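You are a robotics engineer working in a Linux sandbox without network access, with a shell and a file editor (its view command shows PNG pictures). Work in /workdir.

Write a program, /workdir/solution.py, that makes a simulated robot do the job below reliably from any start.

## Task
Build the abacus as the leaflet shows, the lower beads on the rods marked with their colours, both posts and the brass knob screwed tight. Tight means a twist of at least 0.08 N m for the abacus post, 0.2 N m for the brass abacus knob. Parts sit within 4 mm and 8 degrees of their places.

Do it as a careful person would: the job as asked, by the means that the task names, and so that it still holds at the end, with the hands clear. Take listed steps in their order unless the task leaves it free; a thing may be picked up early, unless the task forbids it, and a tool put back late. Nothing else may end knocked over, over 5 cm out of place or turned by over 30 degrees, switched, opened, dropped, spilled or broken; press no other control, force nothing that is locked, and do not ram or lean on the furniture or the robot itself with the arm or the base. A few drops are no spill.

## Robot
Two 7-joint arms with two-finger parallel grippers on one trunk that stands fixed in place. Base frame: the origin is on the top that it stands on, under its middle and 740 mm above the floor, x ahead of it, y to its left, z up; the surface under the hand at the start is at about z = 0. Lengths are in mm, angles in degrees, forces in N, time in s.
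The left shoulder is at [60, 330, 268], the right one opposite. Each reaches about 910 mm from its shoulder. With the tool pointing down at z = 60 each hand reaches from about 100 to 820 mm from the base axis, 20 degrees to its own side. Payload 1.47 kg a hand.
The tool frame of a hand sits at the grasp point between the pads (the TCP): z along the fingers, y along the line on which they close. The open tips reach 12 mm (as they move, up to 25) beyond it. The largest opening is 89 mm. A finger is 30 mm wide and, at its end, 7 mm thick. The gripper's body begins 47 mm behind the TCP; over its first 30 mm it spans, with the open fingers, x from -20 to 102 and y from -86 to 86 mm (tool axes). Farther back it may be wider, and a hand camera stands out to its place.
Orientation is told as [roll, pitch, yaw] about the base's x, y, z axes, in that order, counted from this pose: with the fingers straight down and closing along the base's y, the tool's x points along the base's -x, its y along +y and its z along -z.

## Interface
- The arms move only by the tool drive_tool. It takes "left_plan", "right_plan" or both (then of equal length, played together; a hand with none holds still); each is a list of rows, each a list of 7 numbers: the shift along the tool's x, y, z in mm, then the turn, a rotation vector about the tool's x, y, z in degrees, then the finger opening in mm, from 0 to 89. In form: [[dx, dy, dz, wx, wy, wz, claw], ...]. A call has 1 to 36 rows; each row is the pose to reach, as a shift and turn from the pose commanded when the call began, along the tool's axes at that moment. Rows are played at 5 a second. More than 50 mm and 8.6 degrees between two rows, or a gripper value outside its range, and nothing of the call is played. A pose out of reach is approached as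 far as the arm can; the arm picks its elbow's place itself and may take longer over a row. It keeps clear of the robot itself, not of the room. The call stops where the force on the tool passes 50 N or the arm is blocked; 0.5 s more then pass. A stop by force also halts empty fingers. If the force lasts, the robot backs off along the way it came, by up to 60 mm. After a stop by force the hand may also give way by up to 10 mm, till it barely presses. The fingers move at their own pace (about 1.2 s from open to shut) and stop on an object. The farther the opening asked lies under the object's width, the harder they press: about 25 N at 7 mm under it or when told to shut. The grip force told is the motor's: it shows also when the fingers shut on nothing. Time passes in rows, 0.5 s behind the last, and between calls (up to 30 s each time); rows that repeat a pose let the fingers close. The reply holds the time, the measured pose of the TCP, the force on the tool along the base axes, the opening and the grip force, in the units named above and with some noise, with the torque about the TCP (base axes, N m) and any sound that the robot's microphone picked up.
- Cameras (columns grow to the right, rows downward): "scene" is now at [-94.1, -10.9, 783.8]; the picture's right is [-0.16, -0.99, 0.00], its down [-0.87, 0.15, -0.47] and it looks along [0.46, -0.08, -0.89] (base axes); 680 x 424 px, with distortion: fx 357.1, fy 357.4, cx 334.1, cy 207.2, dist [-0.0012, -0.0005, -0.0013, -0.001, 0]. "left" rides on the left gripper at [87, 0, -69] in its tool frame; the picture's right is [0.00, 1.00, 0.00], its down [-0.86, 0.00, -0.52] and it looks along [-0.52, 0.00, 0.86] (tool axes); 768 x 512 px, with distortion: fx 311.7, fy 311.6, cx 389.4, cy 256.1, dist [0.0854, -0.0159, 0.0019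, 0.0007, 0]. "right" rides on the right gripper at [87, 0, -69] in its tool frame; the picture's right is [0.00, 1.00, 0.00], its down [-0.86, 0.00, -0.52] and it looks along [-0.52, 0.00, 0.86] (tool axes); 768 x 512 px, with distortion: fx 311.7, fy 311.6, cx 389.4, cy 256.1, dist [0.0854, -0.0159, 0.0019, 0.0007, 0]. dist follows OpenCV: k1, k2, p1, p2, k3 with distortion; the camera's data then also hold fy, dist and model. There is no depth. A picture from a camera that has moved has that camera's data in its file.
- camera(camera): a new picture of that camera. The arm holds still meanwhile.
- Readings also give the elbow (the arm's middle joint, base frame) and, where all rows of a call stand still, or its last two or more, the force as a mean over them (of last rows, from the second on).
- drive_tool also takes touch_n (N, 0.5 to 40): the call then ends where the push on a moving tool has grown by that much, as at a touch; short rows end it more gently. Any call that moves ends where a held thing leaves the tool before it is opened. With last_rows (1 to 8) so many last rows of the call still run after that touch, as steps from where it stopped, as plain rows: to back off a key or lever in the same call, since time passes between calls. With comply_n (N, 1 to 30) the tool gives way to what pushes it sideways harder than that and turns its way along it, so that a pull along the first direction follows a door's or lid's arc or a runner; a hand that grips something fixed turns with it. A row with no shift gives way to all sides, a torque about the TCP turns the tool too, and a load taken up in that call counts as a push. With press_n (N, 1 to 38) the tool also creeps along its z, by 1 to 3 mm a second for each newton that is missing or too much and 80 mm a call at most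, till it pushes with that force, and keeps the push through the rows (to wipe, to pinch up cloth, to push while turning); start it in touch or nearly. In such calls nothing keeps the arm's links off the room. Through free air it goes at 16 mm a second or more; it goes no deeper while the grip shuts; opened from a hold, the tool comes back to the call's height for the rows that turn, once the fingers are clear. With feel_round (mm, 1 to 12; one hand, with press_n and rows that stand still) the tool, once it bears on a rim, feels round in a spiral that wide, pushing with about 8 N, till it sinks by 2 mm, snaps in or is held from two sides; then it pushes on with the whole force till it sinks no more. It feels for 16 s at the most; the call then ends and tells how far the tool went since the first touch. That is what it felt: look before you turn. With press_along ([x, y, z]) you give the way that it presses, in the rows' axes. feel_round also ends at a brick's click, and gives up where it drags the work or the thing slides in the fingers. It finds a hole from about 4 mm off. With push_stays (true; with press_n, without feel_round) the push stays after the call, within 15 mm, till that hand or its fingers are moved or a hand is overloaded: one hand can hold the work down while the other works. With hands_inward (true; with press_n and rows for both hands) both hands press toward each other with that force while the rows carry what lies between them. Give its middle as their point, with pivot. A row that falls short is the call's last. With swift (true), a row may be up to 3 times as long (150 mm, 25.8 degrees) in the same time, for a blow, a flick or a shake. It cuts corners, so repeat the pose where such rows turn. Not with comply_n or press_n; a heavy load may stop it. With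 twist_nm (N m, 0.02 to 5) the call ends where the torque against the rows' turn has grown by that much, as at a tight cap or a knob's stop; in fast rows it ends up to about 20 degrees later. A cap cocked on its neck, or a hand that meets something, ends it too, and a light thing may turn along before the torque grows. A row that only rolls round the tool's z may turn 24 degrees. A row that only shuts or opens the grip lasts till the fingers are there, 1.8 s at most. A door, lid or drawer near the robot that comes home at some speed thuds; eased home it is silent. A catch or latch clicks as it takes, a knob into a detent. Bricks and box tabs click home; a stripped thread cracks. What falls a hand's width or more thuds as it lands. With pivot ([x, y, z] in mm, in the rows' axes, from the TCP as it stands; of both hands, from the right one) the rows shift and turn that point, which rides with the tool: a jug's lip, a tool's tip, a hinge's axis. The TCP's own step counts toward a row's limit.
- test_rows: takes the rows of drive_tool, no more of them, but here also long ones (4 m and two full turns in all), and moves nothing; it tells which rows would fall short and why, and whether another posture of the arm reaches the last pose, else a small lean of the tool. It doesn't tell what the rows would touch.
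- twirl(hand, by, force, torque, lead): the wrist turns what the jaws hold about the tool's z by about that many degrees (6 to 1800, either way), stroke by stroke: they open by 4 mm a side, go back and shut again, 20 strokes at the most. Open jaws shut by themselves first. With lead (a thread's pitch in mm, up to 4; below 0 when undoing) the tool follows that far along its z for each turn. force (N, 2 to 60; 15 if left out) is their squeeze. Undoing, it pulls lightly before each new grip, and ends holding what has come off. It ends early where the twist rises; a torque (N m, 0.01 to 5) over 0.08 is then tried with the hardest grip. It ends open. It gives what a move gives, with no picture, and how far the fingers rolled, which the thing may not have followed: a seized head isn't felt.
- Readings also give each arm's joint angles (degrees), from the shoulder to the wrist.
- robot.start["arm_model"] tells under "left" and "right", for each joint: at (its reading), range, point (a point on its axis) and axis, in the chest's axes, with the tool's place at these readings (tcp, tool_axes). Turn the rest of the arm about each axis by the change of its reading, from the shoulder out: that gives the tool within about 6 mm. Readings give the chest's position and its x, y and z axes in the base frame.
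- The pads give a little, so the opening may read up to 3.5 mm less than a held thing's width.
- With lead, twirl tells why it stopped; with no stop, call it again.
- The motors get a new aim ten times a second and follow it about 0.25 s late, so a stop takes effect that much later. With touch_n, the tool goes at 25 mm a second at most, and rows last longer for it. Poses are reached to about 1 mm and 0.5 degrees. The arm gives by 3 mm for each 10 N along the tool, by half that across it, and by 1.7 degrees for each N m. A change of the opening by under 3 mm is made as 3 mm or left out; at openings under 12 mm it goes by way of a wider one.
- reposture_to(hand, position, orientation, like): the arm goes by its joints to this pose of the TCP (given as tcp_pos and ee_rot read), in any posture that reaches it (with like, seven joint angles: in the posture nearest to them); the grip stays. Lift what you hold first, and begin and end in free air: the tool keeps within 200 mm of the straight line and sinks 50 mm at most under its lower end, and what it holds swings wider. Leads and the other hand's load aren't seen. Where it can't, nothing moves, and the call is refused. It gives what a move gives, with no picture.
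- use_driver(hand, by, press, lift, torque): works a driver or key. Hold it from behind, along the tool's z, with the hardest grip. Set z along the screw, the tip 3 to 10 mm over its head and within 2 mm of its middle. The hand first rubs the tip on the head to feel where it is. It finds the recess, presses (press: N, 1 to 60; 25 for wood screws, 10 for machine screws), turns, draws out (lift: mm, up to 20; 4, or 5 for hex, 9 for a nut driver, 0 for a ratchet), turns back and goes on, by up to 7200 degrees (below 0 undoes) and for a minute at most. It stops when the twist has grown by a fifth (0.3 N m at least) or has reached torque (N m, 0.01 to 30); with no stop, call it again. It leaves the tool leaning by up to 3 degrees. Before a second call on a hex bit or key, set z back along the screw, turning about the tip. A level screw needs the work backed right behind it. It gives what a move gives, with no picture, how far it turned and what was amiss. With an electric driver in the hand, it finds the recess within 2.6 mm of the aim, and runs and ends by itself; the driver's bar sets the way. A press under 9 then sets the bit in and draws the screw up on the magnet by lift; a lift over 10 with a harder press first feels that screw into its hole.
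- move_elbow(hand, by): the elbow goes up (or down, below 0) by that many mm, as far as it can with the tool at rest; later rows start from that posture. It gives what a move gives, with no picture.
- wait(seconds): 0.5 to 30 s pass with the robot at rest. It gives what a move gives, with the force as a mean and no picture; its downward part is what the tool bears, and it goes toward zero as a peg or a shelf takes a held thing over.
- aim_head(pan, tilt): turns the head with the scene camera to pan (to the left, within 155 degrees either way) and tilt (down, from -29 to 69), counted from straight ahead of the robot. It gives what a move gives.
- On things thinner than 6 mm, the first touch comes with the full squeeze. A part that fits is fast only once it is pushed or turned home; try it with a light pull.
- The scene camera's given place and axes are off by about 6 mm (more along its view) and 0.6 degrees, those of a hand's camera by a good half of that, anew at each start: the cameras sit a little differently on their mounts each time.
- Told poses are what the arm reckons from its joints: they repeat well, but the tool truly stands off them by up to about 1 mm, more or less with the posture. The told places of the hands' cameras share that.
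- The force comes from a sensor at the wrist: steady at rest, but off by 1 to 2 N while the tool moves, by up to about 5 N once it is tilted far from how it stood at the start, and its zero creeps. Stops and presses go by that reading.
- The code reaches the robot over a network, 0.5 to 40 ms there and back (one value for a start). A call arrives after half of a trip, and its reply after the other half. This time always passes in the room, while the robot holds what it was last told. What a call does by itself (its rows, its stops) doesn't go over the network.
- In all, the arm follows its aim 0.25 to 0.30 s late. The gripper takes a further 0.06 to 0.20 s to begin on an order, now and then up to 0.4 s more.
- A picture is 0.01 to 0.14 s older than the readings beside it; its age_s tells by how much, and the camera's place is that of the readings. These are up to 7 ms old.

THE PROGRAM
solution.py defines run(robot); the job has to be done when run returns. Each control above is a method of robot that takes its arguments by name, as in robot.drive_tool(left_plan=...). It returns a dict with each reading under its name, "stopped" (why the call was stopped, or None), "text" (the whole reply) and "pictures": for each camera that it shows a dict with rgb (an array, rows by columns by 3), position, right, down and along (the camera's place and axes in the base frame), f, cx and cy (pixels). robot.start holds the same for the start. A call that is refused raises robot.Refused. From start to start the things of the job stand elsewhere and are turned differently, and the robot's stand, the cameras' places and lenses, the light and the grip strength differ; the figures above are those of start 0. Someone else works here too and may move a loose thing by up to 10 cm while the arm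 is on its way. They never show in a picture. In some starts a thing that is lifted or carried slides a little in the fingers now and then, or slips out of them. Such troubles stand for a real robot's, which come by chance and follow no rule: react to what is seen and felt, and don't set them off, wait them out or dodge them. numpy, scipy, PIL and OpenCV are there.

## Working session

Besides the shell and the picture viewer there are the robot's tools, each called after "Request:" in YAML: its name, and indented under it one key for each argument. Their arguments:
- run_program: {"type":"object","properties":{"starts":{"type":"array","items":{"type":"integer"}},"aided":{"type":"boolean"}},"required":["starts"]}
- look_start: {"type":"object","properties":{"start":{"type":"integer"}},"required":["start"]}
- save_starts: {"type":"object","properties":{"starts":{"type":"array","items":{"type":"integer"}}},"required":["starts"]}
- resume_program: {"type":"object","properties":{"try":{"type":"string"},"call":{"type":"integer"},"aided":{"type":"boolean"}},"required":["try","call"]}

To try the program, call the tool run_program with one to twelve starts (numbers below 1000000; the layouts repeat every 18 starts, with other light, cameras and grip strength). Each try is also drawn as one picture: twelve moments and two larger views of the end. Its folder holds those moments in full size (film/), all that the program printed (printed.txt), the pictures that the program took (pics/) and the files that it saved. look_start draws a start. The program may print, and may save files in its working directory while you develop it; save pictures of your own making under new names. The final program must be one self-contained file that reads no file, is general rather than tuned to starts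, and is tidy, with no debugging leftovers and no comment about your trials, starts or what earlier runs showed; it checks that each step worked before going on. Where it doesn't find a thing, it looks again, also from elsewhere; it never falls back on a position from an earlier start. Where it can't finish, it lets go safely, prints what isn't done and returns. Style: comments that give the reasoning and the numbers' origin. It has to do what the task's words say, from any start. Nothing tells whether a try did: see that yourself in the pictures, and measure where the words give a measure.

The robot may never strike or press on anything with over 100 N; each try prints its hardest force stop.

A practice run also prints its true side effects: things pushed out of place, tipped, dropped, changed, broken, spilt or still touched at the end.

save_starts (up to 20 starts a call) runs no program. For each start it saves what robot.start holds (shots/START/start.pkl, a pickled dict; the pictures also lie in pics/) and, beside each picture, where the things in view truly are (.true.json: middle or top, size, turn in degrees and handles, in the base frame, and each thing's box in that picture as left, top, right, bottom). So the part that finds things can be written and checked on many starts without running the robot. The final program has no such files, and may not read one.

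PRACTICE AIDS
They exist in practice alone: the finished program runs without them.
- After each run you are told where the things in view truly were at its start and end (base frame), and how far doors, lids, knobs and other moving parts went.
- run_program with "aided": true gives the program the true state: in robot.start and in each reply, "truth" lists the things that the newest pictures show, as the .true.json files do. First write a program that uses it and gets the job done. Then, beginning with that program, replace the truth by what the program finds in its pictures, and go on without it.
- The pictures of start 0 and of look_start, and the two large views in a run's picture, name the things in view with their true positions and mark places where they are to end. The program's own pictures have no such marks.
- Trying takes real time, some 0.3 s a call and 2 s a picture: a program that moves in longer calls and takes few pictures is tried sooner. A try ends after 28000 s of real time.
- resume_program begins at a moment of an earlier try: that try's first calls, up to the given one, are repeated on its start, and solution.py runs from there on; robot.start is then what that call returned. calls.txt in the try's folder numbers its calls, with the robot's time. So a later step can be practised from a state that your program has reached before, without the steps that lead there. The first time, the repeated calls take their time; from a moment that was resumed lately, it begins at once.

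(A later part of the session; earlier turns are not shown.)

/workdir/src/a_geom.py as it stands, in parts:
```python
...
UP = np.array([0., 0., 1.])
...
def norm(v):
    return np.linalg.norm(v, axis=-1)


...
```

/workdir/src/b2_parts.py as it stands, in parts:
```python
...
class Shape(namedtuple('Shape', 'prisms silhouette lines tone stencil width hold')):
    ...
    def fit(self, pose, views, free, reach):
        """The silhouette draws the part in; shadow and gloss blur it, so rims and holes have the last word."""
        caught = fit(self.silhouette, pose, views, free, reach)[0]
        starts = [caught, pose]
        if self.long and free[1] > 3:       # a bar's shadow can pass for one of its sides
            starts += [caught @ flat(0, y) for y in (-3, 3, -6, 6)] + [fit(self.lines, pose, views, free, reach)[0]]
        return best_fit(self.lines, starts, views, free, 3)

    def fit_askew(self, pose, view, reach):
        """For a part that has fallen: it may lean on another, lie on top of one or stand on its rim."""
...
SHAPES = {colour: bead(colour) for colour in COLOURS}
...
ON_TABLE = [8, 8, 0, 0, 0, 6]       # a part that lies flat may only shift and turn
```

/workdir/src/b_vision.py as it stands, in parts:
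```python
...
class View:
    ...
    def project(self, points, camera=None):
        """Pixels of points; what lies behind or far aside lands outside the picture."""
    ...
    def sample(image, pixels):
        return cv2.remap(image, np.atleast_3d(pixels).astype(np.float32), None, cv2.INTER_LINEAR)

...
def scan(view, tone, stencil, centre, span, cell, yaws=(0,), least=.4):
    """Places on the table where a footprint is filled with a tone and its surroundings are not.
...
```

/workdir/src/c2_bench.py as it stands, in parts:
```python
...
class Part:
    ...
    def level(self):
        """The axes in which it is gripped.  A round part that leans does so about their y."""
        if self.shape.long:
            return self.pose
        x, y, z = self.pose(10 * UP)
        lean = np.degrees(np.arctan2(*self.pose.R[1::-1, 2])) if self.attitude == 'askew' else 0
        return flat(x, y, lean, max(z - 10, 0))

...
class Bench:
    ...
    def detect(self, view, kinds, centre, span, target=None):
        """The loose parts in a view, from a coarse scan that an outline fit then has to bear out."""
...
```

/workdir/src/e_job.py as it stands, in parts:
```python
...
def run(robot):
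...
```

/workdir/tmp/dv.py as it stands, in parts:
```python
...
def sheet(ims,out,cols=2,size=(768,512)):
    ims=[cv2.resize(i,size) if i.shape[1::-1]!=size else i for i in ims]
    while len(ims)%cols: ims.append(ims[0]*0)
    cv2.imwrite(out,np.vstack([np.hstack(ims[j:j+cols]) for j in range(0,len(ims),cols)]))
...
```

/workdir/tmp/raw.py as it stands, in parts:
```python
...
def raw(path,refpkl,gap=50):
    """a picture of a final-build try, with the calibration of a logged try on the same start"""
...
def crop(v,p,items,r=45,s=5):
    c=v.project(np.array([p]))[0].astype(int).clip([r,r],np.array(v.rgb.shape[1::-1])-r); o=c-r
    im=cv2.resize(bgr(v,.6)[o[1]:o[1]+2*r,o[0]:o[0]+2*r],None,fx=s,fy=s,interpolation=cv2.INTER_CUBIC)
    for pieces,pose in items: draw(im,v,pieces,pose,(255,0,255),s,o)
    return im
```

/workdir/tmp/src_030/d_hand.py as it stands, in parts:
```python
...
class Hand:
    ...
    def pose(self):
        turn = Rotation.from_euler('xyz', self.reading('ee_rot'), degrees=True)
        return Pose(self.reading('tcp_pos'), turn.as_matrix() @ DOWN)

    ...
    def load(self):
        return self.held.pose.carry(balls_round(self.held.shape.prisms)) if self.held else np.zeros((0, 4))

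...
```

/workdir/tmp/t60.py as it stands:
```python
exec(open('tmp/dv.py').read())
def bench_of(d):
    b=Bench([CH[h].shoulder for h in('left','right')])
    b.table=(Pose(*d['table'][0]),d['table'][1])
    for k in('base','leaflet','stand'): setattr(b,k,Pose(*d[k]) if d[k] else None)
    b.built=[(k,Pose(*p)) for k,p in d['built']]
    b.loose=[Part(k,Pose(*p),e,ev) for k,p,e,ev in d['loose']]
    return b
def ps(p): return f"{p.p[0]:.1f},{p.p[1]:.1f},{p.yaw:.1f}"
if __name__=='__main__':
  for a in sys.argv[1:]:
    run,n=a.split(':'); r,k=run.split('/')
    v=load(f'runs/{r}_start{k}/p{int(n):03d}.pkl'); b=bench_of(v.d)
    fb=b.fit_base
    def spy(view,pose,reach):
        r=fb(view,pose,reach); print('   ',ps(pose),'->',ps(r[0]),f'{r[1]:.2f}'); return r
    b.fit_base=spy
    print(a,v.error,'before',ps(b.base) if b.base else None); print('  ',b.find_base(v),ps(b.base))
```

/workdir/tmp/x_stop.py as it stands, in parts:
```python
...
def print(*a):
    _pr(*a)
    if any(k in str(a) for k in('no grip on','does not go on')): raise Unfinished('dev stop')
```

Request:
run_program:
  starts: [0,1,2,3,4,5,6,7,8,9,10,11]
  aided: true

```text
start 0: the program ran to its end; ended at 956 s after 397 calls; force stops 0; side effects: none; picture: runs/031_start0/film.png
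truly, at the start (base frame, mm): toy abacus base middle [380.0, -98.0, 103.0], turned -90.0 degrees; green abacus bead middle [197.0, -161.0, 10.0], turned -179.0 degrees; green abacus bead middle [356.0, 79.0, 10.0], turned -21.0 degrees; green abacus bead middle [239.0, -105.0, 10.0], turned -108.0 degrees; green abacus bead middle [295.0, 263.0, 10.0], turned 117.0 degrees; yellow abacus bead middle [76.0, -198.0, 10.0], turned -72.0 degrees; yellow abacus bead middle [294.0, -21.0, 10.0], turned 100.0 degrees; yellow abacus bead middle [524.0, -153.0, 10.0], turned -136.0 degrees; yellow abacus bead middle [76.0, 222.0, 10.0], turned 172.0 degrees; blue abacus bead middle [104.0, 84.0, 10.0], turned -24.0 degrees; blue abacus bead middle [448.0, -451.0, 10.0], turned 137.0 degrees; blue abacus bead middle [213.0, 18.0, 10.0], turned -172.0 degrees; blue abacus bead middle [379.0, 256.0, 10.0], turned -140.0 degrees; red abacus bead middle [196.0, -386.0, 10.0], turned 123.0 degrees; red abacus bead middle [142.0, 184.0, 10.0], turned -100.0 degrees; red abacus bead middle [501.0, 28.0, 10.0], turned 97.0 degrees
truly, at the end (base frame, mm): toy abacus base middle [380.0, -98.0, 103.0], turned -90.0 degrees; green abacus bead middle [500.0, -165.0, 16.0], turned 174.0 degrees; green abacus bead middle [381.0, -54.0, 42.0], turned 168.0 degrees; green abacus bead middle [534.0, -122.0, 13.0], turned -113.0 degrees; green abacus bead middle [313.0, 7.0, 13.0], turned 118.0 degrees; yellow abacus bead middle [76.0, -198.0, 10.0], turned -72.0 degrees; yellow abacus bead middle [294.0, -22.0, 10.0], turned 100.0 degrees; yellow abacus bead middle [525.0, -154.0, 10.0], turned -137.0 degrees; yellow abacus bead middle [76.0, 222.0, 10.0], turned 172.0 degrees;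 blue abacus bead middle [104.0, 84.0, 10.0], turned -24.0 degrees; blue abacus bead middle [448.0, -451.0, 10.0], turned 137.0 degrees; blue abacus bead middle [213.0, 18.0, 10.0], turned -172.0 degrees; blue abacus bead middle [379.0, 256.0, 10.0], turned -140.0 degrees; red abacus bead middle [196.0, -386.0, 10.0], turned 123.0 degrees; red abacus bead middle [142.0, 184.0, 10.0], turned -100.0 degrees; red abacus bead middle [509.0, 24.0, 10.0], turned 110.0 degrees
52 MODE 1
90 Trying again: DEV DROP tilt True
118 grasp green 0 [ 239 -106    0] pic 16
146 Trying again: DEV DROP lean True
164 grasp green 0 [296 262   0] pic 20
189 Trying again: DEV DROP plate True
220 grasp green 0 [ 198 -161    0] pic 24
242 Trying again: DEV DROP lean True
269 grasp green 0 [458  17   0] pic 28
933 Trying again: no grip on a green part
951 Stopped: dev time. Not mounted: green, green, green, knob.

start 1: the program ran to its end; ended at 955 s after 548 calls; force stops 0; side effects: none; picture: runs/031_start1/film.png
truly, at the start (base frame, mm): toy abacus base middle [470.0, -23.0, 103.0], turned -126.0 degrees; green abacus bead middle [414.0, 376.0, 10.0], turned 80.0 degrees; green abacus bead middle [197.0, 304.0, 10.0], turned -71.0 degrees; green abacus bead middle [506.0, -197.0, 10.0], turned 125.0 degrees; green abacus bead middle [299.0, -19.0, 10.0], turned -76.0 degrees; yellow abacus bead middle [264.0, -252.0, 10.0], turned 58.0 degrees; yellow abacus bead middle [189.0, -321.0, 10.0], turned -83.0 degrees; yellow abacus bead middle [170.0, 0.0, 10.0], turned -175.0 degrees; yellow abacus bead middle [273.0, 375.0, 10.0], turned 38.0 degrees; blue abacus bead middle [206.0, 142.0, 10.0], turned -86.0 degrees; blue abacus bead middle [412.0,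 -226.0, 10.0], turned 98.0 degrees; blue abacus bead middle [480.0, 184.0, 10.0], turned -131.0 degrees; blue abacus bead middle [326.0, 154.0, 10.0], turned -69.0 degrees; red abacus bead middle [287.0, -369.0, 10.0], turned 18.0 degrees; red abacus bead middle [389.0, 314.0, 10.0], turned 79.0 degrees; red abacus bead middle [240.0, 241.0, 10.0], turned 63.0 degrees
truly, at the end (base frame, mm): toy abacus base middle [465.0, -20.0, 103.0], turned -123.0 degrees; green abacus bead middle [489.0, 16.0, 169.0], turned 39.0 degrees; green abacus bead middle [259.0, 40.0, 10.0], turned -12.0 degrees; green abacus bead middle [489.0, 16.0, 189.0], turned 57.0 degrees; green abacus bead middle [489.0, 17.0, 149.0], turned -90.0 degrees; yellow abacus bead middle [264.0, -252.0, 10.0], turned 58.0 degrees; yellow abacus bead middle [189.0, -321.0, 10.0], turned -83.0 degrees; yellow abacus bead middle [170.0, 0.0, 10.0], turned -175.0 degrees; yellow abacus bead middle [273.0, 375.0, 10.0], turned 38.0 degrees; blue abacus bead middle [206.0, 142.0, 10.0], turned -86.0 degrees; blue abacus bead middle [412.0, -226.0, 10.0], turned 98.0 degrees; blue abacus bead middle [480.0, 184.0, 10.0], turned -131.0 degrees; blue abacus bead middle [326.0, 154.0, 10.0], turned -69.0 degrees; red abacus bead middle [287.0, -368.0, 10.0], turned 17.0 degrees; red abacus bead middle [389.0, 314.0, 10.0], turned 79.0 degrees; red abacus bead middle [240.0, 241.0, 10.0], turned 63.0 degrees
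52 MODE 0
89 Trying again: DEV DROP high True
128 grasp fallen 0 [ 545 -654    0] pic 17
180 grasp fallen 0 [ 540 -560    0] pic 20
211 Trying again: DEV DROP lean True
300 grasp fallen 9 [330 -72  10] pic 26
529 Trying again: DEV DROP lean True
542 grasp beam 2 [ 507 -132   19] pic 34
563 Trying again: DEV DROP high True
575 grasp beam 0 [589 319   0] pic 38
635 Trying again: the green part is not on its seat
674 Trying again: the green part is not on its seat
693 grasp green 0 [ 507 -197    0] pic 55
742 Trying again: the green part does not go on
776 Trying again: the green part does not go on
811 Trying again: the green part does not go on
836 grasp green 0 [337  37   0] pic 61
881 Trying again: the green part does not go on
913 Trying again: the green part is not on its seat
926 grasp green 0 [199 304   0] pic 69
951 Stopped: dev time. Not mounted: green.

start 2: the program ran to its end; ended at 955 s after 494 calls; force stops 0; side effects: none; picture: runs/031_start2/film.png
truly, at the start (base frame, mm): toy abacus base middle [413.0, -140.0, 103.0], turned 97.0 degrees; green abacus bead middle [-32.0, 118.0, 10.0], turned 83.0 degrees; green abacus bead middle [178.0, 119.0, 10.0], turned -96.0 degrees; green abacus bead middle [302.0, -429.0, 10.0], turned 109.0 degrees; green abacus bead middle [291.0, 65.0, 10.0], turned -143.0 degrees; yellow abacus bead middle [260.0, -172.0, 10.0], turned -118.0 degrees; yellow abacus bead middle [296.0, -53.0, 10.0], turned -43.0 degrees; yellow abacus bead middle [173.0, -17.0, 10.0], turned -44.0 degrees; blue abacus bead middle [331.0, 133.0, 10.0], turned 73.0 degrees; blue abacus bead middle [281.0, -266.0, 10.0], turned -9.0 degrees; blue abacus bead middle [104.0, 230.0, 10.0], turned 96.0 degrees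; blue abacus bead middle [278.0, 314.0, 10.0], turned 70.0 degrees; red abacus bead middle [220.0, -439.0, 10.0], turned -114.0 degrees; red abacus bead middle [62.0, -64.0, 10.0], turned 170.0 degrees; red abacus bead middle [402.0, 98.0, 10.0], turned -93.0 degrees; white abacus beam middle [483.0, 197.0, 6.0], turned -167.0 degrees
truly, at the end (base frame, mm): toy abacus base middle [413.0, -140.0, 103.0], turned 97.0 degrees; green abacus bead middle [-32.0, 118.0, 10.0], turned 83.0 degrees; green abacus bead middle [178.0, 119.0, 10.0], turned -96.0 degrees; green abacus bead middle [302.0, -429.0, 10.0], turned 109.0 degrees; green abacus bead middle [291.0, 65.0, 10.0], turned -143.0 degrees; yellow abacus bead middle [115.0, -428.0, 10.0], turned -144.0 degrees; yellow abacus bead middle [260.0, -172.0, 10.0], turned -118.0 degrees; yellow abacus bead middle [296.0, -53.0, 10.0], turned -43.0 degrees; yellow abacus bead middle [173.0, -17.0, 10.0], turned -44.0 degrees; blue abacus bead middle [331.0, 133.0, 10.0], turned 73.0 degrees; blue abacus bead middle [281.0, -266.0, 10.0], turned -9.0 degrees; blue abacus bead middle [104.0, 230.0, 10.0], turned 96.0 degrees; blue abacus bead middle [278.0, 314.0, 10.0], turned 70.0 degrees; red abacus bead middle [62.0, -64.0, 10.0], turned 170.0 degrees; red abacus bead middle [402.0, 98.0, 10.0], turned -93.0 degrees; white abacus beam middle [483.0, 197.0, 6.0], turned -167.0 degrees
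52 MODE 2
116 Trying again: DEV DROP tilt True
444 Trying again: no grip on a knob part
761 Trying again: no grip on a knob part
952 Stopped: dev time. Not mounted: knob.

start 3: the program ran to its end; ended at 955 s after 494 calls; force stops 0; side effects: none; picture: runs/031_start3/film.png
truly, at the start (base frame, mm): toy abacus base middle [398.0, -176.0, 103.0], turned 6.0 degrees; green abacus bead middle [396.0, 116.0, 10.0], turned -138.0 degrees; green abacus bead middle [159.0, -151.0, 10.0], turned 68.0 degrees; green abacus bead middle [117.0, -533.0, 10.0], turned 75.0 degrees; green abacus bead middle [346.0, -42.0, 10.0], turned -144.0 degrees; yellow abacus bead middle [371.0, -323.0, 10.0], turned -36.0 degrees; yellow abacus bead middle [292.0, -304.0, 10.0], turned 25.0 degrees; yellow abacus bead middle [234.0, -240.0, 10.0], turned 155.0 degrees; yellow abacus bead middle [194.0, -5.0, 10.0], turned 64.0 degrees; blue abacus bead middle [484.0, -23.0, 10.0], turned 124.0 degrees; blue abacus bead middle [223.0, -319.0, 10.0], turned 127.0 degrees; blue abacus bead middle [232.0, -169.0, 10.0], turned 60.0 degrees; blue abacus bead middle [353.0, 17.0, 10.0], turned 175.0 degrees; red abacus bead middle [334.0, -423.0, 10.0], turned -160.0 degrees; red abacus bead middle [121.0, 44.0, 10.0], turned -162.0 degrees; red abacus bead middle [320.0, 220.0, 10.0], turned -168.0 degrees
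truly, at the end (base frame, mm): toy abacus base middle [398.0, -176.0, 103.0], turned 6.0 degrees; green abacus bead middle [307.0, -228.0, 26.0], turned 140.0 degrees; green abacus bead middle [354.0, -181.0, 62.0], turned 162.0 degrees; green abacus bead middle [355.0, -180.0, 82.0], turned -91.0 degrees; green abacus bead middle [355.0, -181.0, 42.0], turned -149.0 degrees; yellow abacus bead middle [371.0, -323.0, 10.0], turned -36.0 degrees; yellow abacus bead middle [292.0, -304.0, 10.0], turned 25.0 degrees; yellow abacus bead middle [234.0, -240.0, 10.0], turned 155.0 degrees; yellow abacus bead middle [194.0, -5.0, 10.0], turned 64.0 degrees; blue abacus bead middle [484.0, -23.0, 10.0], turned 124.0 degrees; blue abacus bead middle [223.0, -319.0, 10.0], turned 127.0 degrees; blue abacus bead middle [232.0, -168.0, 10.0], turned 60.0 degrees; blue abacus bead middle [353.0, 17.0, 10.0], turned 175.0 degrees; red abacus bead middle [335.0, -423.0, 10.0], turned -160.0 degrees; red abacus bead middle [121.0, 44.0, 10.0], turned -162.0 degrees; red abacus bead middle [320.0, 220.0, 10.0], turned -168.0 degrees
52 MODE 1
88 Trying again: DEV DROP tilt True
115 grasp green 0 [ 160 -151    0] pic 16
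136 Trying again: DEV DROP lean True
156 grasp green 0 [397 116   0] pic 20
182 Trying again: DEV DROP plate True
218 grasp green 0 [ 118 -532    0] pic 25
238 Trying again: DEV DROP lean True
275 grasp green 0 [396 142   0] pic 30
326 grasp askew 60 [ 205 -173    8] pic 34
365 grasp green 0 [263 -78   0] pic 37
435 grasp askew 53 [ 306 -423    7] pic 44
467 grasp green 0 [ 305 -597    0] pic 47
952 Stopped: dev time. Not mounted: green, knob.

start 4: the program ran to its end; ended at 954 s after 487 calls; force stops 0; side effects: none; picture: runs/031_start4/film.png
truly, at the start (base frame, mm): toy abacus base middle [328.0, -121.0, 103.0], turned -164.0 degrees; green abacus bead middle [353.0, 81.0, 10.0], turned -5.0 degrees; green abacus bead middle [436.0, 63.0, 10.0], turned -40.0 degrees; green abacus bead middle [155.0, -323.0, 10.0], turned 129.0 degrees; green abacus bead middle [56.0, 78.0, 10.0], turned 5.0 degrees; yellow abacus bead middle [157.0, -218.0, 10.0], turned 73.0 degrees; yellow abacus bead middle [507.0, -160.0, 10.0], turned 86.0 degrees; yellow abacus bead middle [628.0, -344.0, 10.0], turned -18.0 degrees; yellow abacus bead middle [191.0, 191.0, 10.0], turned -169.0 degrees; blue abacus bead middle [409.0, -4.0, 10.0], turned -2.0 degrees; blue abacus bead middle [185.0, 50.0, 10.0], turned 28.0 degrees; blue abacus bead middle [495.0, -53.0, 10.0], turned -36.0 degrees; red abacus bead middle [242.0, -249.0, 10.0], turned 4.0 degrees; red abacus bead middle [526.0, 33.0, 10.0], turned 78.0 degrees; red abacus bead middle [373.0, 326.0, 10.0], turned 68.0 degrees; white abacus beam middle [473.0, 208.0, 6.0], turned 16.0 degrees
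truly, at the end (base frame, mm): toy abacus base middle [329.0, -122.0, 103.0], turned -163.0 degrees; green abacus bead middle [353.0, 81.0, 10.0], turned -5.0 degrees; green abacus bead middle [436.0, 63.0, 10.0], turned -40.0 degrees; green abacus bead middle [155.0, -323.0, 10.0], turned 129.0 degrees; green abacus bead middle [56.0, 78.0, 10.0], turned 5.0 degrees; yellow abacus bead middle [157.0, -218.0, 10.0], turned 73.0 degrees; yellow abacus bead middle [507.0, -160.0, 10.0], turned 86.0 degrees; yellow abacus bead middle [628.0, -344.0, 10.0], turned -18.0 degrees; yellow abacus bead middle [179.0, 205.0, 10.0], turned 179.0 degrees; blue abacus bead middle [409.0, -3.0, 10.0], turned -2.0 degrees; blue abacus bead middle [156.0, -449.0, 10.0], turned 1.0 degrees; blue abacus bead middle [185.0, 50.0, 10.0], turned 28.0 degrees; blue abacus bead middle [497.0, -54.0, 10.0], turned -36.0 degrees; red abacus bead middle [242.0, -249.0, 10.0], turned 4.0 degrees; red abacus bead middle [526.0, 33.0, 10.0], turned 78.0 degrees; red abacus bead middle [373.0, 326.0, 10.0], turned 68.0 degrees
53 MODE 0
92 Trying again: DEV DROP high True
142 grasp fallen 0 [ 513 -595    0] pic 17
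190 grasp fallen 0 [ 500 -600    0] pic 19
219 Trying again: DEV DROP lean True
271 grasp fallen 6 [436 -19   8] pic 23
376 Trying again: the post part does not go on
552 Trying again: DEV DROP lean True
566 grasp beam 8 [341 268  12] pic 33
583 Trying again: DEV DROP high True
951 Stopped: dev time. Not mounted: beam, green.

start 5: the program ran to its end; ended at 968 s after 504 calls; force stops 0; side effects: none; picture: runs/031_start5/film.png
truly, at the start (base frame, mm): toy abacus base middle [297.0, -86.0, 103.0], turned -91.0 degrees; green abacus bead middle [180.0, -2.0, 10.0], turned 47.0 degrees; green abacus bead middle [118.0, -121.0, 10.0], turned 133.0 degrees; green abacus bead middle [203.0, -337.0, 10.0], turned -102.0 degrees; green abacus bead middle [435.0, -13.0, 10.0], turned 56.0 degrees; yellow abacus bead middle [163.0, -200.0, 10.0], turned 12.0 degrees; yellow abacus bead middle [386.0, -418.0, 10.0], turned 78.0 degrees; yellow abacus bead middle [347.0, 140.0, 10.0], turned -41.0 degrees; blue abacus bead middle [357.0, 78.0, 10.0], turned -78.0 degrees; blue abacus bead middle [135.0, -267.0, 10.0], turned 145.0 degrees; blue abacus bead middle [156.0, 195.0, 10.0], turned 118.0 degrees; blue abacus bead middle [87.0, 45.0, 10.0], turned -179.0 degrees; red abacus bead middle [477.0, -383.0, 10.0], turned 89.0 degrees; red abacus bead middle [257.0, 102.0, 10.0], turned 85.0 degrees; red abacus bead middle [251.0, 157.0, 10.0], turned -10.0 degrees; white abacus beam middle [426.0, -182.0, 6.0], turned 86.0 degrees
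truly, at the end (base frame, mm): toy abacus base middle [305.0, -82.0, 103.0], turned -86.0 degrees; green abacus bead middle [302.0, -38.0, 149.0], turned 115.0 degrees; green abacus bead middle [302.0, -39.0, 189.0], turned 103.0 degrees; green abacus bead middle [420.0, 0.0, 10.0], turned 48.0 degrees; green abacus bead middle [302.0, -38.0, 169.0], turned 72.0 degrees; yellow abacus bead middle [163.0, -200.0, 10.0], turned 12.0 degrees; yellow abacus bead middle [154.0, -445.0, 10.0], turned 2.0 degrees; yellow abacus bead middle [386.0, -418.0, 10.0], turned 78.0 degrees; yellow abacus bead middle [347.0, 140.0, 10.0], turned -41.0 degrees; blue abacus bead middle [357.0, 78.0, 10.0], turned -78.0 degrees; blue abacus bead middle [135.0, -267.0, 10.0], turned 145.0 degrees; blue abacus bead middle [155.0, 195.0, 10.0], turned 118.0 degrees; blue abacus bead middle [87.0, 45.0, 10.0], turned -179.0 degrees; red abacus bead middle [477.0, -383.0, 10.0], turned 89.0 degrees; red abacus bead middle [257.0, 102.0, 10.0], turned 85.0 degrees; red abacus bead middle [251.0, 157.0, 10.0], turned -10.0 degrees
51 MODE 0
92 Trying again: DEV DROP high True
150 grasp fallen 0 [ 560 -470    0] pic 17
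212 grasp fallen 0 [ 541 -479    0] pic 20
246 Trying again: DEV DROP lean True
327 grasp fallen 0 [223 194   0] pic 26
390 grasp fallen 0 [417 124   0] pic 29
577 Trying again: DEV DROP lean True
588 grasp beam 8 [ 445 -440   12] pic 37
607 Trying again: DEV DROP high True
619 grasp beam 0 [ 461 -560    0] pic 41
680 Trying again: the green part is not on its seat
721 Trying again: the green part is not on its seat
742 grasp green 0 [ 117 -122    0] pic 58
786 Trying again: the green part does not go on
829 Trying again: the green part is not on its seat
844 grasp green 0 [ 203 -337    0] pic 66
877 grasp green 0 [420 -81   0] pic 69
918 Trying again: the green part does not go on
940 grasp green 0 [419   4   0] pic 73
952 Stopped: dev time. Not mounted: green.

start 6: the program ran to its end; ended at 957 s after 502 calls; force stops 0; side effects: sb knob is still touched; picture: runs/031_start6/film.png
truly, at the start (base frame, mm): toy abacus base middle [344.0, -197.0, 103.0], turned -88.0 degrees; green abacus bead middle [218.0, 40.0, 10.0], turned 148.0 degrees; green abacus bead middle [469.0, -95.0, 10.0], turned -148.0 degrees; green abacus bead middle [482.0, -351.0, 10.0], turned -16.0 degrees; green abacus bead middle [94.0, -2.0, 10.0], turned -37.0 degrees; yellow abacus bead middle [207.0, -341.0, 10.0], turned -118.0 degrees; yellow abacus bead middle [571.0, -523.0, 10.0], turned 50.0 degrees; yellow abacus bead middle [184.0, -100.0, 10.0], turned 120.0 degrees; yellow abacus bead middle [169.0, 115.0, 10.0], turned 62.0 degrees; blue abacus bead middle [236.0, -175.0, 10.0], turned -163.0 degrees; blue abacus bead middle [112.0, -188.0, 10.0], turned 129.0 degrees; blue abacus bead middle [286.0, -22.0, 10.0], turned 23.0 degrees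; blue abacus bead middle [372.0, -5.0, 10.0], turned 85.0 degrees; red abacus bead middle [205.0, -577.0, 10.0], turned 61.0 degrees; red abacus bead middle [294.0, 253.0, 10.0], turned -36.0 degrees; red abacus bead middle [305.0, 190.0, 10.0], turned 175.0 degrees
truly, at the end (base frame, mm): toy abacus base middle [344.0, -197.0, 103.0], turned -88.0 degrees; green abacus bead middle [218.0, 40.0, 10.0], turned 148.0 degrees; green abacus bead middle [469.0, -95.0, 10.0], turned -148.0 degrees; green abacus bead middle [482.0, -351.0, 10.0], turned -16.0 degrees; green abacus bead middle [94.0, -2.0, 10.0], turned -37.0 degrees; yellow abacus bead middle [207.0, -341.0, 10.0], turned -118.0 degrees; yellow abacus bead middle [580.0, -504.0, 10.0], turned 32.0 degrees; yellow abacus bead middle [184.0, -100.0, 10.0], turned 120.0 degrees; yellow abacus bead middle [169.0, 115.0, 10.0], turned 62.0 degrees; blue abacus bead middle [236.0, -175.0, 10.0], turned -163.0 degrees; blue abacus bead middle [112.0, -188.0, 10.0], turned 129.0 degrees; blue abacus bead middle [286.0, -22.0, 10.0], turned 23.0 degrees; blue abacus bead middle [372.0, -5.0, 10.0], turned 85.0 degrees; red abacus bead middle [205.0, -577.0, 10.0], turned 61.0 degrees; red abacus bead middle [294.0, 253.0, 10.0], turned -36.0 degrees; red abacus bead middle [305.0, 190.0, 10.0], turned 175.0 degrees
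50 MODE 2
101 Trying again: DEV DROP tilt True
117 grasp upturned 180 [ 570 -380    0] pic 20
455 Trying another grip: no clear way for the left arm
455 Trying again: no grip on a knob part
598 Trying again: no grip on a knob part
637 grasp knob 0 [ 502 -598    0] pic 74
657 Trying again: DEV DROP tilt True
679 grasp knob 0 [ 306 -654    0] pic 78
699 Trying again: DEV DROP lean True
810 grasp knob 0 [ 507 -530    0] pic 92
829 Trying again: DEV DROP tilt True
846 grasp upturned 180 [ 309 -582    0] pic 97
877 grasp askew 37 [ 421 -598    3] pic 100
909 grasp knob 0 [ 400 -620    0] pic 103
930 Trying again: DEV DROP tilt True
944 grasp knob 0 [ 309 -623    0] pic 107
950 Stopped: dev time. Not mounted: knob.

start 7: the program ran to its end; ended at 783 s after 544 calls; force stops 0; side effects: sb post2 is still touched; picture: runs/031_start7/film.png
truly, at the start (base frame, mm): toy abacus base middle [407.0, -99.0, 103.0], turned -89.0 degrees; green abacus bead middle [231.0, 121.0, 10.0], turned -27.0 degrees; green abacus bead middle [550.0, 220.0, 10.0], turned 109.0 degrees; green abacus bead middle [78.0, -142.0, 10.0], turned -130.0 degrees; green abacus bead middle [75.0, 118.0, 10.0], turned 19.0 degrees; yellow abacus bead middle [312.0, -267.0, 10.0], turned 87.0 degrees; yellow abacus bead middle [387.0, 71.0, 10.0], turned -24.0 degrees; yellow abacus bead middle [227.0, -9.0, 10.0], turned 100.0 degrees; yellow abacus bead middle [367.0, 160.0, 10.0], turned 45.0 degrees; blue abacus bead middle [555.0, 18.0, 10.0], turned -76.0 degrees; blue abacus bead middle [638.0, -309.0, 10.0], turned 47.0 degrees; blue abacus bead middle [224.0, 336.0, 10.0], turned -107.0 degrees; blue abacus bead middle [286.0, -140.0, 10.0], turned -162.0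 degrees; red abacus bead middle [543.0, -100.0, 10.0], turned 66.0 degrees; red abacus bead middle [166.0, 213.0, 10.0], turned -161.0 degrees; red abacus bead middle [250.0, 195.0, 10.0], turned 118.0 degrees
truly, at the end (base frame, mm): toy abacus base middle [407.0, -99.0, 103.0], turned -89.0 degrees; green abacus bead middle [231.0, 121.0, 10.0], turned -27.0 degrees; green abacus bead middle [550.0, 220.0, 10.0], turned 109.0 degrees; green abacus bead middle [78.0, -142.0, 10.0], turned -130.0 degrees; green abacus bead middle [75.0, 118.0, 10.0], turned 19.0 degrees; yellow abacus bead middle [312.0, -267.0, 10.0], turned 87.0 degrees; yellow abacus bead middle [387.0, 71.0, 10.0], turned -24.0 degrees; yellow abacus bead middle [227.0, -9.0, 10.0], turned 100.0 degrees; yellow abacus bead middle [367.0, 160.0, 10.0], turned 45.0 degrees; blue abacus bead middle [555.0, 18.0, 10.0], turned -76.0 degrees; blue abacus bead middle [638.0, -308.0, 10.0], turned 47.0 degrees; blue abacus bead middle [224.0, 336.0, 10.0], turned -107.0 degrees; blue abacus bead middle [286.0, -140.0, 10.0], turned -162.0 degrees; red abacus bead middle [543.0, -100.0, 10.0], turned 66.0 degrees; red abacus bead middle [166.0, 213.0, 10.0], turned -161.0 degrees; red abacus bead middle [250.0, 195.0, 10.0], turned 118.0 degrees
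52 MODE 0
92 Trying again: DEV DROP high True
132 grasp fallen 0 [ 481 -622    0] pic 17
210 grasp fallen 0 [ 501 -599    0] pic 20
254 Trying again: DEV DROP lean True
312 grasp fallen 0 [ 637 -372    0] pic 24
434 Trying again: the post part does not go on
518 Trying again: the post part does not go on
603 Trying again: the post part does not go on
605 Trying again: no room to put the fallen part down
690 Trying again: the post part does not go on
776 Trying again: the post part does not go on
778 Trying again: no room to put the fallen part down
778 Stopped: the post part defies every attempt. Not mounted: post, beam, green.

start 8: the program ran to its end; ended at 837 s after 400 calls; force stops 0; side effects: none; picture: runs/031_start8/film.png
truly, at the start (base frame, mm): toy abacus base middle [436.0, -206.0, 103.0], turned -94.0 degrees; green abacus bead middle [547.0, -232.0, 10.0], turned 116.0 degrees; green abacus bead middle [295.0, -306.0, 10.0], turned 138.0 degrees; green abacus bead middle [204.0, -461.0, 10.0], turned 103.0 degrees; green abacus bead middle [357.0, -53.0, 10.0], turned 96.0 degrees; yellow abacus bead middle [523.0, -586.0, 10.0], turned -21.0 degrees; yellow abacus bead middle [254.0, -374.0, 10.0], turned 34.0 degrees; yellow abacus bead middle [178.0, -392.0, 10.0], turned 135.0 degrees; yellow abacus bead middle [118.0, 58.0, 10.0], turned -67.0 degrees; blue abacus bead middle [273.0, -50.0, 10.0], turned -98.0 degrees; blue abacus bead middle [233.0, -255.0, 10.0], turned 175.0 degrees; blue abacus bead middle [319.0, 16.0, 10.0], turned 171.0 degrees; blue abacus bead middle [246.0, -110.0, 10.0], turned -6.0 degrees; red abacus bead middle [338.0, -175.0, 10.0], turned 30.0 degrees; red abacus bead middle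 [528.0, -47.0, 10.0], turned -5.0 degrees; red abacus bead middle [537.0, -158.0, 10.0], turned 153.0 degrees
truly, at the end (base frame, mm): toy abacus base middle [436.0, -206.0, 103.0], turned -94.0 degrees; green abacus bead middle [439.0, -162.0, 82.0], turned 14.0 degrees; green abacus bead middle [439.0, -163.0, 62.0], turned -2.0 degrees; green abacus bead middle [439.0, -163.0, 42.0], turned -110.0 degrees; green abacus bead middle [400.0, -108.0, 26.0], turned -137.0 degrees; yellow abacus bead middle [523.0, -586.0, 10.0], turned -21.0 degrees; yellow abacus bead middle [254.0, -374.0, 10.0], turned 34.0 degrees; yellow abacus bead middle [178.0, -392.0, 10.0], turned 135.0 degrees; yellow abacus bead middle [118.0, 58.0, 10.0], turned -67.0 degrees; blue abacus bead middle [273.0, -50.0, 10.0], turned -98.0 degrees; blue abacus bead middle [233.0, -255.0, 10.0], turned 175.0 degrees; blue abacus bead middle [319.0, 16.0, 10.0], turned 171.0 degrees; blue abacus bead middle [246.0, -112.0, 10.0], turned -7.0 degrees; red abacus bead middle [338.0, -175.0, 10.0], turned 30.0 degrees; red abacus bead middle [528.0, -47.0, 10.0], turned -5.0 degrees; red abacus bead middle [536.0, -157.0, 10.0], turned 153.0 degrees
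52 MODE 1
89 Trying again: DEV DROP tilt True
106 grasp green 0 [ 297 -307    0] pic 16
130 Trying again: DEV DROP lean True
149 grasp green 0 [292 118   0] pic 20
171 Trying again: DEV DROP plate True
193 grasp green 0 [ 548 -234    0] pic 24
214 Trying again: DEV DROP lean True
245 grasp green 0 [ 205 -462    0] pic 29
281 grasp green 0 [ 260 -600    0] pic 32
322 grasp askew 23 [254 -77   3] pic 36
360 grasp green 0 [218  81   0] pic 39
401 grasp askew 85 [ 559 -172    8] pic 43
434 grasp green 0 [320 109   0] pic 46
828 Stopped: no green part is to be found within reach. Not mounted: green, knob.

start 9: the program ran to its end; ended at 801 s after 412 calls; force stops 0; side effects: none; picture: runs/031_start9/film.png
truly, at the start (base frame, mm): toy abacus base middle [457.0, 389.0, 103.0], turned 180.0 degrees; green abacus bead middle [544.0, 211.0, 10.0], turned -62.0 degrees; green abacus bead middle [230.0, 217.0, 10.0], turned -163.0 degrees; green abacus bead middle [327.0, 174.0, 10.0], turned 90.0 degrees; green abacus bead middle [308.0, 512.0, 10.0], turned 116.0 degrees; yellow abacus bead middle [393.0, -232.0, 10.0], turned 169.0 degrees; yellow abacus bead middle [96.0, -57.0, 10.0], turned 31.0 degrees; yellow abacus bead middle [289.0, 70.0, 10.0], turned -68.0 degrees; yellow abacus bead middle [215.0, 294.0, 10.0], turned -127.0 degrees; blue abacus bead middle [525.0, 53.0, 10.0], turned -1.0 degrees; blue abacus bead middle [474.0, 248.0, 10.0], turned 86.0 degrees; blue abacus bead middle [396.0, 201.0, 10.0], turned -9.0 degrees; red abacus bead middle [148.0, 48.0, 10.0], turned -23.0 degrees; red abacus bead middle [418.0, 588.0, 10.0], turned 157.0 degrees; white abacus beam middle [522.0, 613.0, 6.0], turned 115.0 degrees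; black abacus rail middle [341.0, -103.0, 7.0], turned -14.0 degrees
truly, at the end (base frame, mm): toy abacus base middle [457.0, 389.0, 103.0], turned 180.0 degrees; green abacus bead middle [552.0, 346.0, 26.0], turned -107.0 degrees; green abacus bead middle [500.0, 389.0, 42.0], turned -146.0 degrees; green abacus bead middle [501.0, 389.0, 82.0], turned 115.0 degrees; green abacus bead middle [501.0, 388.0, 62.0], turned -50.0 degrees; yellow abacus bead middle [393.0, -232.0, 10.0], turned 169.0 degrees; yellow abacus bead middle [96.0, -57.0, 10.0], turned 31.0 degrees; yellow abacus bead middle [289.0, 70.0, 10.0], turned -68.0 degrees; yellow abacus bead middle [215.0, 294.0, 10.0], turned -127.0 degrees; blue abacus bead middle [525.0, 53.0, 10.0], turned -1.0 degrees; blue abacus bead middle [474.0, 248.0, 10.0], turned 86.0 degrees; blue abacus bead middle [397.0, 201.0, 10.0], turned -9.0 degrees; red abacus bead middle [148.0, 48.0, 10.0], turned -23.0 degrees; red abacus bead middle [418.0, 588.0, 10.0], turned 157.0 degrees; white abacus beam middle [522.0, 613.0, 6.0], turned 115.0 degrees; black abacus rail middle [341.0, -103.0, 7.0], turned -14.0 degrees
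51 MODE 1
91 Trying again: DEV DROP tilt True
122 grasp green 0 [327 175   0] pic 17
145 Trying again: DEV DROP lean True
166 grasp green 0 [544 212   0] pic 21
185 Trying again: DEV DROP plate True
211 grasp green 0 [278 582   0] pic 25
231 Trying again: DEV DROP lean True
267 grasp green 0 [230 217   0] pic 29
314 grasp green 0 [380  41   0] pic 32
363 grasp askew 54 [242 537   7] pic 37
401 grasp green 0 [337 525   0] pic 40
436 grasp askew 27 [368 183   3] pic 44
467 grasp green 0 [421  44   0] pic 47
795 Stopped: no green part is to be found within reach. Not mounted: green, knob.

start 10: the program ran to its end; ended at 970 s after 429 calls; force stops 0; side effects: none; picture: runs/031_start10/film.png
truly, at the start (base frame, mm): toy abacus base middle [417.0, 26.0, 103.0], turned -85.0 degrees; green abacus bead middle [232.0, 293.0, 10.0], turned -24.0 degrees; green abacus bead middle [122.0, 125.0, 10.0], turned 169.0 degrees; green abacus bead middle [305.0, -366.0, 10.0], turned -146.0 degrees; green abacus bead middle [304.0, 252.0, 10.0], turned -34.0 degrees; yellow abacus bead middle [520.0, -91.0, 10.0], turned 60.0 degrees; yellow abacus bead middle [186.0, 141.0, 10.0], turned -23.0 degrees; yellow abacus bead middle [62.0, -207.0, 10.0], turned -19.0 degrees; yellow abacus bead middle [257.0, 411.0, 10.0], turned -60.0 degrees; blue abacus bead middle [420.0, 296.0, 10.0], turned -160.0 degrees; blue abacus bead middle [300.0, -288.0, 10.0], turned -156.0 degrees; blue abacus bead middle [443.0, 406.0, 10.0], turned 97.0 degrees; blue abacus bead middle [142.0, 228.0, 10.0], turned 179.0 degrees; red abacus bead middle [210.0, -83.0, 10.0], turned 105.0 degrees; red abacus bead middle [311.0, 1.0, 10.0], turned 8.0 degrees; red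 abacus bead middle [516.0, 138.0, 10.0], turned -129.0 degrees
truly, at the end (base frame, mm): toy abacus base middle [417.0, 26.0, 103.0], turned -84.0 degrees; green abacus bead middle [232.0, 293.0, 10.0], turned -24.0 degrees; green abacus bead middle [412.0, 70.0, 169.0], turned 110.0 degrees; green abacus bead middle [260.0, 82.0, 10.0], turned -127.0 degrees; green abacus bead middle [412.0, 70.0, 149.0], turned -36.0 degrees; yellow abacus bead middle [520.0, -90.0, 10.0], turned 60.0 degrees; yellow abacus bead middle [186.0, 141.0, 10.0], turned -23.0 degrees; yellow abacus bead middle [62.0, -207.0, 10.0], turned -19.0 degrees; yellow abacus bead middle [257.0, 411.0, 10.0], turned -60.0 degrees; blue abacus bead middle [420.0, 296.0, 10.0], turned -160.0 degrees; blue abacus bead middle [300.0, -288.0, 10.0], turned -156.0 degrees; blue abacus bead middle [443.0, 406.0, 10.0], turned 97.0 degrees; blue abacus bead middle [142.0, 228.0, 10.0], turned 179.0 degrees; red abacus bead middle [210.0, -83.0, 10.0], turned 105.0 degrees; red abacus bead middle [311.0, 1.0, 10.0], turned 8.0 degrees; red abacus bead middle [516.0, 138.0, 10.0], turned -129.0 degrees
51 MODE 0
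89 Trying again: DEV DROP high True
115 grasp fallen 0 [ 447 -373    0] pic 16
161 Trying again: DEV DROP lean True
459 grasp fallen 10 [ 464 -120   12] pic 30
521 grasp fallen 0 [ 259 -200    0] pic 33
750 Trying again: DEV DROP lean True
762 grasp beam 0 [375 242   0] pic 41
779 Trying again: DEV DROP high True
792 grasp beam 0 [248  70   0] pic 45
852 Trying again: the green part is not on its seat
896 Trying again: the green part is not on its seat
908 grasp green 0 [ 304 -367    0] pic 62
952 Stopped: dev time. Not mounted: green.

start 11: the program ran to its end; ended at 958 s after 478 calls; force stops 0; side effects: none; picture: runs/031_start11/film.png
truly, at the start (base frame, mm): toy abacus base middle [410.0, -80.0, 103.0], turned -90.0 degrees; green abacus bead middle [545.0, 44.0, 10.0], turned -4.0 degrees; green abacus bead middle [535.0, 239.0, 10.0], turned -81.0 degrees; green abacus bead middle [321.0, -408.0, 10.0], turned 152.0 degrees; green abacus bead middle [327.0, -114.0, 10.0], turned 21.0 degrees; yellow abacus bead middle [507.0, -257.0, 10.0], turned -27.0 degrees; yellow abacus bead middle [473.0, -504.0, 10.0], turned 49.0 degrees; yellow abacus bead middle [183.0, -334.0, 10.0], turned -101.0 degrees; yellow abacus bead middle [174.0, 111.0, 10.0], turned 115.0 degrees; blue abacus bead middle [315.0, 70.0, 10.0], turned 128.0 degrees; blue abacus bead middle [227.0, -95.0, 10.0], turned -156.0 degrees; blue abacus bead middle [319.0, 264.0, 10.0], turned -106.0 degrees; blue abacus bead middle [469.0, 324.0, 10.0], turned -66.0 degrees; red abacus bead middle [242.0, 40.0, 10.0], turned -68.0 degrees; red abacus bead middle [371.0, 144.0, 10.0], turned 17.0 degrees; red abacus bead middle [547.0, 149.0, 10.0], turned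 134.0 degrees
truly, at the end (base frame, mm): toy abacus base middle [410.0, -80.0, 103.0], turned -90.0 degrees; green abacus bead middle [451.0, -176.0, 26.0], turned -57.0 degrees; green abacus bead middle [410.0, -36.0, 82.0], turned -125.0 degrees; green abacus bead middle [410.0, -36.0, 42.0], turned 53.0 degrees; green abacus bead middle [410.0, -36.0, 62.0], turned 17.0 degrees; yellow abacus bead middle [507.0, -257.0, 10.0], turned -27.0 degrees; yellow abacus bead middle [473.0, -504.0, 10.0], turned 49.0 degrees; yellow abacus bead middle [183.0, -334.0, 10.0], turned -101.0 degrees; yellow abacus bead middle [174.0, 111.0, 10.0], turned 115.0 degrees; blue abacus bead middle [315.0, 70.0, 10.0], turned 128.0 degrees; blue abacus bead middle [227.0, -95.0, 10.0], turned -156.0 degrees; blue abacus bead middle [319.0, 264.0, 10.0], turned -106.0 degrees; blue abacus bead middle [469.0, 324.0, 10.0], turned -66.0 degrees; red abacus bead middle [242.0, 40.0, 10.0], turned -68.0 degrees; red abacus bead middle [371.0, 144.0, 10.0], turned 17.0 degrees; red abacus bead middle [546.0, 150.0, 10.0], turned 134.0 degrees
53 MODE 1
104 Trying again: DEV DROP tilt True
132 grasp green 0 [536 239   0] pic 19
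155 Trying again: DEV DROP lean True
184 grasp green 0 [544  45   0] pic 23
204 Trying again: DEV DROP plate True
238 grasp green 0 [ 326 -113    0] pic 27
261 Trying again: DEV DROP lean True
284 grasp green 0 [ 362 -571    0] pic 31
297 Trying again: the fingers missed the green part
318 grasp green 0 [ 439 -620    0] pic 34
362 grasp askew 53 [572 148   7] pic 38
405 grasp green 0 [298 -34   0] pic 41
497 grasp askew 91 [278  60   8] pic 49
532 grasp green 0 [263 198   0] pic 52
954 Stopped: dev time. Not mounted: green, knob.
```

```bash
cd /workdir; f(){ awk -v a=$2 -v b=$3 '$1>=a && $1<=b' runs/031_start$1/log.txt | grep -E "best_grip|PIC|PRINT|observe|STOP|test_rows" | cut -c1-170; }; f 0 300 480 | head -50; echo; f 8 470 560 | head -24
```

```text
  305.4   PIC 31 left pick
  305.4 observe: 6 shown of 22 (11.9s)
  305.4 best_grip: green [ 502.  -164.8    0. ][0. 0. 0.] ev 1.2 right cost 17 len 240.0 [ 502.  -164.8   26.5][   0.    0. -150.] (0.1s)
  327.9   PIC 32 right pick
  327.9 observe: 7 shown of 22 (4.8s)
  327.9 best_grip: green [ 491.1 -169.1   20.2][-165.3   78.8 -140.3] ev 0.7 left cost 53 len 240.0 [ 500.  -165.    38.9][  0.  -26.   24.7] (0.7s)
  344.0   PIC 33 left pick
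  344.0 observe: 5 shown of 21 (9.9s)
  344.0 best_grip: None (0.3s)
  362.8   PIC 34 scene head_views
  362.8 observe: 8 shown of 20 (2.0s)
  362.8 best_grip: None (0.3s)
  367.6   PIC 35 scene head_views
  367.6 observe: 8 shown of 20 (5.5s)
  367.6 best_grip: None (0.3s)
  380.1   PIC 36 left hand_views
  380.1 observe: 2 shown of 20 (0.6s)
  380.1 best_grip: None (0.3s)
  385.2   PIC 37 left hand_views
  385.2 observe: 8 shown of 20 (2.0s)
  385.2 best_grip: None (0.3s)
  391.8   PIC 38 left hand_views
  391.8 observe: 15 shown of 21 (6.2s)
  391.8 best_grip: None (0.3s)
  405.7   PIC 39 right hand_views
  405.7 observe: 6 shown of 20 (7.7s)
  405.7 best_grip: None (0.2s)
  418.0   PIC 40 right hand_views
  418.0 observe: 11 shown of 20 (3.4s)
  418.0 best_grip: None (0.3s)
  426.0   PIC 41 right hand_views
  426.0 observe: 16 shown of 20 (4.8s)
  426.0 best_grip: None (0.3s)
  438.5   PIC 42 left hand_views
  438.5 observe: 0 shown of 20 (0.4s)
  443.2   PIC 43 left hand_views
  443.2 observe: 12 shown of 20 (4.1s)
  443.2 best_grip: None (0.2s)
  451.8   PIC 44 left hand_views
  451.8 observe: 13 shown of 20 (3.9s)
  451.8 best_grip: None (0.2s)
  463.3   PIC 45 right hand_views
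  463.3 observe: 2 shown of 20 (0.5s)
  463.3 best_grip: None (0.2s)
  468.3   PIC 46 right hand_views
  468.3 observe: 15 shown of 21 (4.7s)
  468.3 best_grip: green [ 533.  -136.5   21.5][ 155.8   69.2 -124.3] ev 0.7 right cost 55 len 240.0 [ 535.  -123.6   37.8][  0.  -15.   81.3] (0.6s)
  468.3 best_grip: green [ 533.  -136.5   21.5][ 155.8   69.2 -124.3] ev 0.7 right cost 55 len 240.0 [ 535.  -123.6   37.8][  0.  -15.   81.3] (0.6s)
  479.0   PIC 47 right pick
  479.0 observe: 4 shown of 21 (3.5s)

  477.2   PIC 51 left hand_views
  477.2 observe: 0 shown of 19 (0.9s)
  482.3   PIC 52 left hand_views
  482.3 observe: 7 shown of 19 (1.6s)
  482.3 best_grip: None (0.0s)
  488.1   PIC 53 left hand_views
  488.1 observe: 13 shown of 20 (1.8s)
  488.1 best_grip: None (0.0s)
  497.3   PIC 54 right hand_views
  497.3 observe: 9 shown of 19 (2.1s)
  497.3 best_grip: None (0.0s)
  503.6   PIC 55 right hand_views
  503.6 observe: 10 shown of 19 (1.9s)
  503.6 best_grip: None (0.0s)
  509.7   PIC 56 right hand_views
  509.7 observe: 13 shown of 18 (2.3s)
  509.7 best_grip: None (0.0s)
  520.3   PIC 57 left hand_views
  520.3 observe: 0 shown of 18 (0.4s)
  524.9   PIC 58 left hand_views
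  524.9 observe: 12 shown of 19 (1.7s)
  524.9 best_grip: None (0.9s)
  531.7   PIC 59 left hand_views
  531.7 observe: 11 shown of 20 (2.4s)
```

```bash
cd /workdir; cat > tmp/t77.py <<'E'
# t77.py run kind x,y,z pics... : askew fits at a known place, with crops
exec(open('tmp/raw.py').read())
def look(run,kind,c,ks,ims,R=45):
  sh=SHAPES[kind]; c=np.array(c,float)
  for k in ks:
    v=load(f'runs/{run}/p{k:03d}.pkl'); px=v.project(c[None])[0]
    if not(0<px[0]<v.soft.shape[1] and 0<px[1]<v.soft.shape[0]) or v.sample(v.free,px[None,None])[0,0]<.5: continue
    g=v.pose.p+(c-v.pose.p)*(v.pose.p[2]-10)/(v.pose.p[2]-c[2]); b=bench_of(v.d); b.lost={kind}
    sc=scan(v,sh.tone,sh.stencil,g[:2],(15,15),3,(0,),.2)[:1]; scale=norm(c-v.pose.p)/v.focal[0]; items=[]; txt='no scan'
    for s,p in sc:
        f,fs=sh.fit(p,[v],ON_TABLE[:5]+[0],max(3,7/scale)); a,as_=sh.fit_askew(p,v,max(3,7/scale)); items=[(sh.lines,a)]
        txt=f'scan {s:.2f} flat {fs:.2f} askew {as_:.2f} tilt {a.tilt:.0f} dir {np.degrees(np.arctan2(*a.R[1::-1,2])):.0f} {a(10*UP).round()}'
    d=[p for p in b.detect(v,[kind],g[:2],(190,190)) if norm(p.level.p[:2]-c[:2])<25]
    print(len(ims),run[-2:],k,v.d['by'][:4],f'scale {scale:.1f}',txt,'->',[(p.attitude,round(p.level.p[2]),round(float(p.evidence),2)) for p in d])
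    r=int(R/scale); ims.append(cv2.resize(crop(v,c,items,r,max(int(200/r),1)),(280,280)))
E
cat > tmp/t78.py <<'E'
exec(open('tmp/t77.py').read())
ims=[]
look('031_start0','green',[500,-165,16],[31,32,33,47],ims)
look('031_start0','green',[534,-122,13],[31,32,46,47],ims)
look('031_start0','green',[313,7,13],[31,38,41,44],ims)
look('031_start8','green',[400,-108,26],range(50,60),ims)
sheet(ims[:20],'tmp/o.png',5,(280,280))
E
python3 tmp/t78.py
```

```text
0 t0 31 pick scale 1.1 scan 0.94 flat 0.71 askew 0.90 tilt 55 dir -156 [ 500. -165.   17.] -> [('green', 0, 0.65)]
1 t0 32 pick scale 1.1 scan 0.77 flat 0.57 askew 0.99 tilt 72 dir -156 [ 500. -165.   18.] -> [('askew', 8, 0.77)]
2 t0 33 pick scale 1.1 scan 0.99 flat 0.51 askew 0.99 tilt 55 dir -156 [ 500. -165.   17.] -> [('askew', 7, 0.98)]
3 t0 47 pick scale 1.0 scan 0.88 flat 0.52 askew 0.87 tilt 57 dir -157 [ 499. -166.   17.] -> [('askew', 7, 0.75)]
4 t0 31 pick scale 1.2 scan 0.91 flat 0.56 askew 0.88 tilt 38 dir 41 [ 533. -123.   14.] -> [('askew', 4, 0.79)]
5 t0 32 pick scale 1.0 scan 0.97 flat 0.60 askew 0.82 tilt 36 dir 44 [ 534. -123.   14.] -> [('askew', 4, 0.79)]
6 t0 46 hand scale 1.7 scan 0.89 flat 0.56 askew 0.83 tilt 109 dir 82 [ 534. -127.   18.] -> [('askew', 5, 0.72)]
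7 t0 47 pick scale 1.1 scan 0.86 flat 0.51 askew 0.90 tilt 37 dir 44 [ 533. -124.   15.] -> [('askew', 4, 0.75)]
8 t0 31 pick scale 1.3 scan 0.99 flat 0.53 askew 0.84 tilt 25 dir 29 [313.   6.  13.] -> [('askew', 3, 0.83)]
9 t0 38 hand scale 2.3 scan 0.93 flat 0.74 askew 0.87 tilt 83 dir 49 [312.   8.  18.] -> [('green', 0, 0.67)]
10 t0 41 hand scale 2.3 scan 0.87 flat 0.74 askew 1.00 tilt 89 dir -141 [312.   0.  18.] -> [('askew', 8, 0.84)]
11 t0 44 hand scale 2.1 scan 0.98 flat 0.75 askew 0.88 tilt 24 dir 31 [314.   6.  13.] -> [('green', 0, 0.73)]
12 t8 50 head scale 2.9 scan 0.90 flat 0.84 askew 0.92 tilt 68 dir -162 [ 396. -118.   18.] -> []
13 t8 52 hand scale 2.3 scan 0.92 flat 0.84 askew 0.89 tilt 5 dir 86 [ 401. -122.   11.] -> []
14 t8 53 hand scale 2.5 scan 0.84 flat 0.85 askew 0.85 tilt 87 dir -85 [ 405. -114.   18.] -> []
15 t8 54 hand scale 2.0 scan 0.88 flat 0.93 askew 0.97 tilt 8 dir -178 [ 406. -105.   12.] -> []
16 t8 55 hand scale 2.0 scan 0.99 flat 0.89 askew 0.90 tilt 8 dir -71 [ 402. -104.   13.] -> []
17 t8 56 hand scale 2.1 scan 1.00 flat 0.88 askew 0.97 tilt 108 dir 48 [ 404. -104.   18.] -> []
18 t8 58 hand scale 2.2 scan 0.96 flat 0.86 askew 0.89 tilt 3 dir 40 [ 391. -125.   11.] -> [('green', 0, 0.83)]
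19 t8 59 hand scale 2.3 scan 0.95 flat 0.76 askew 0.84 tilt 76 dir -98 [ 399. -115.   18.] -> []
```

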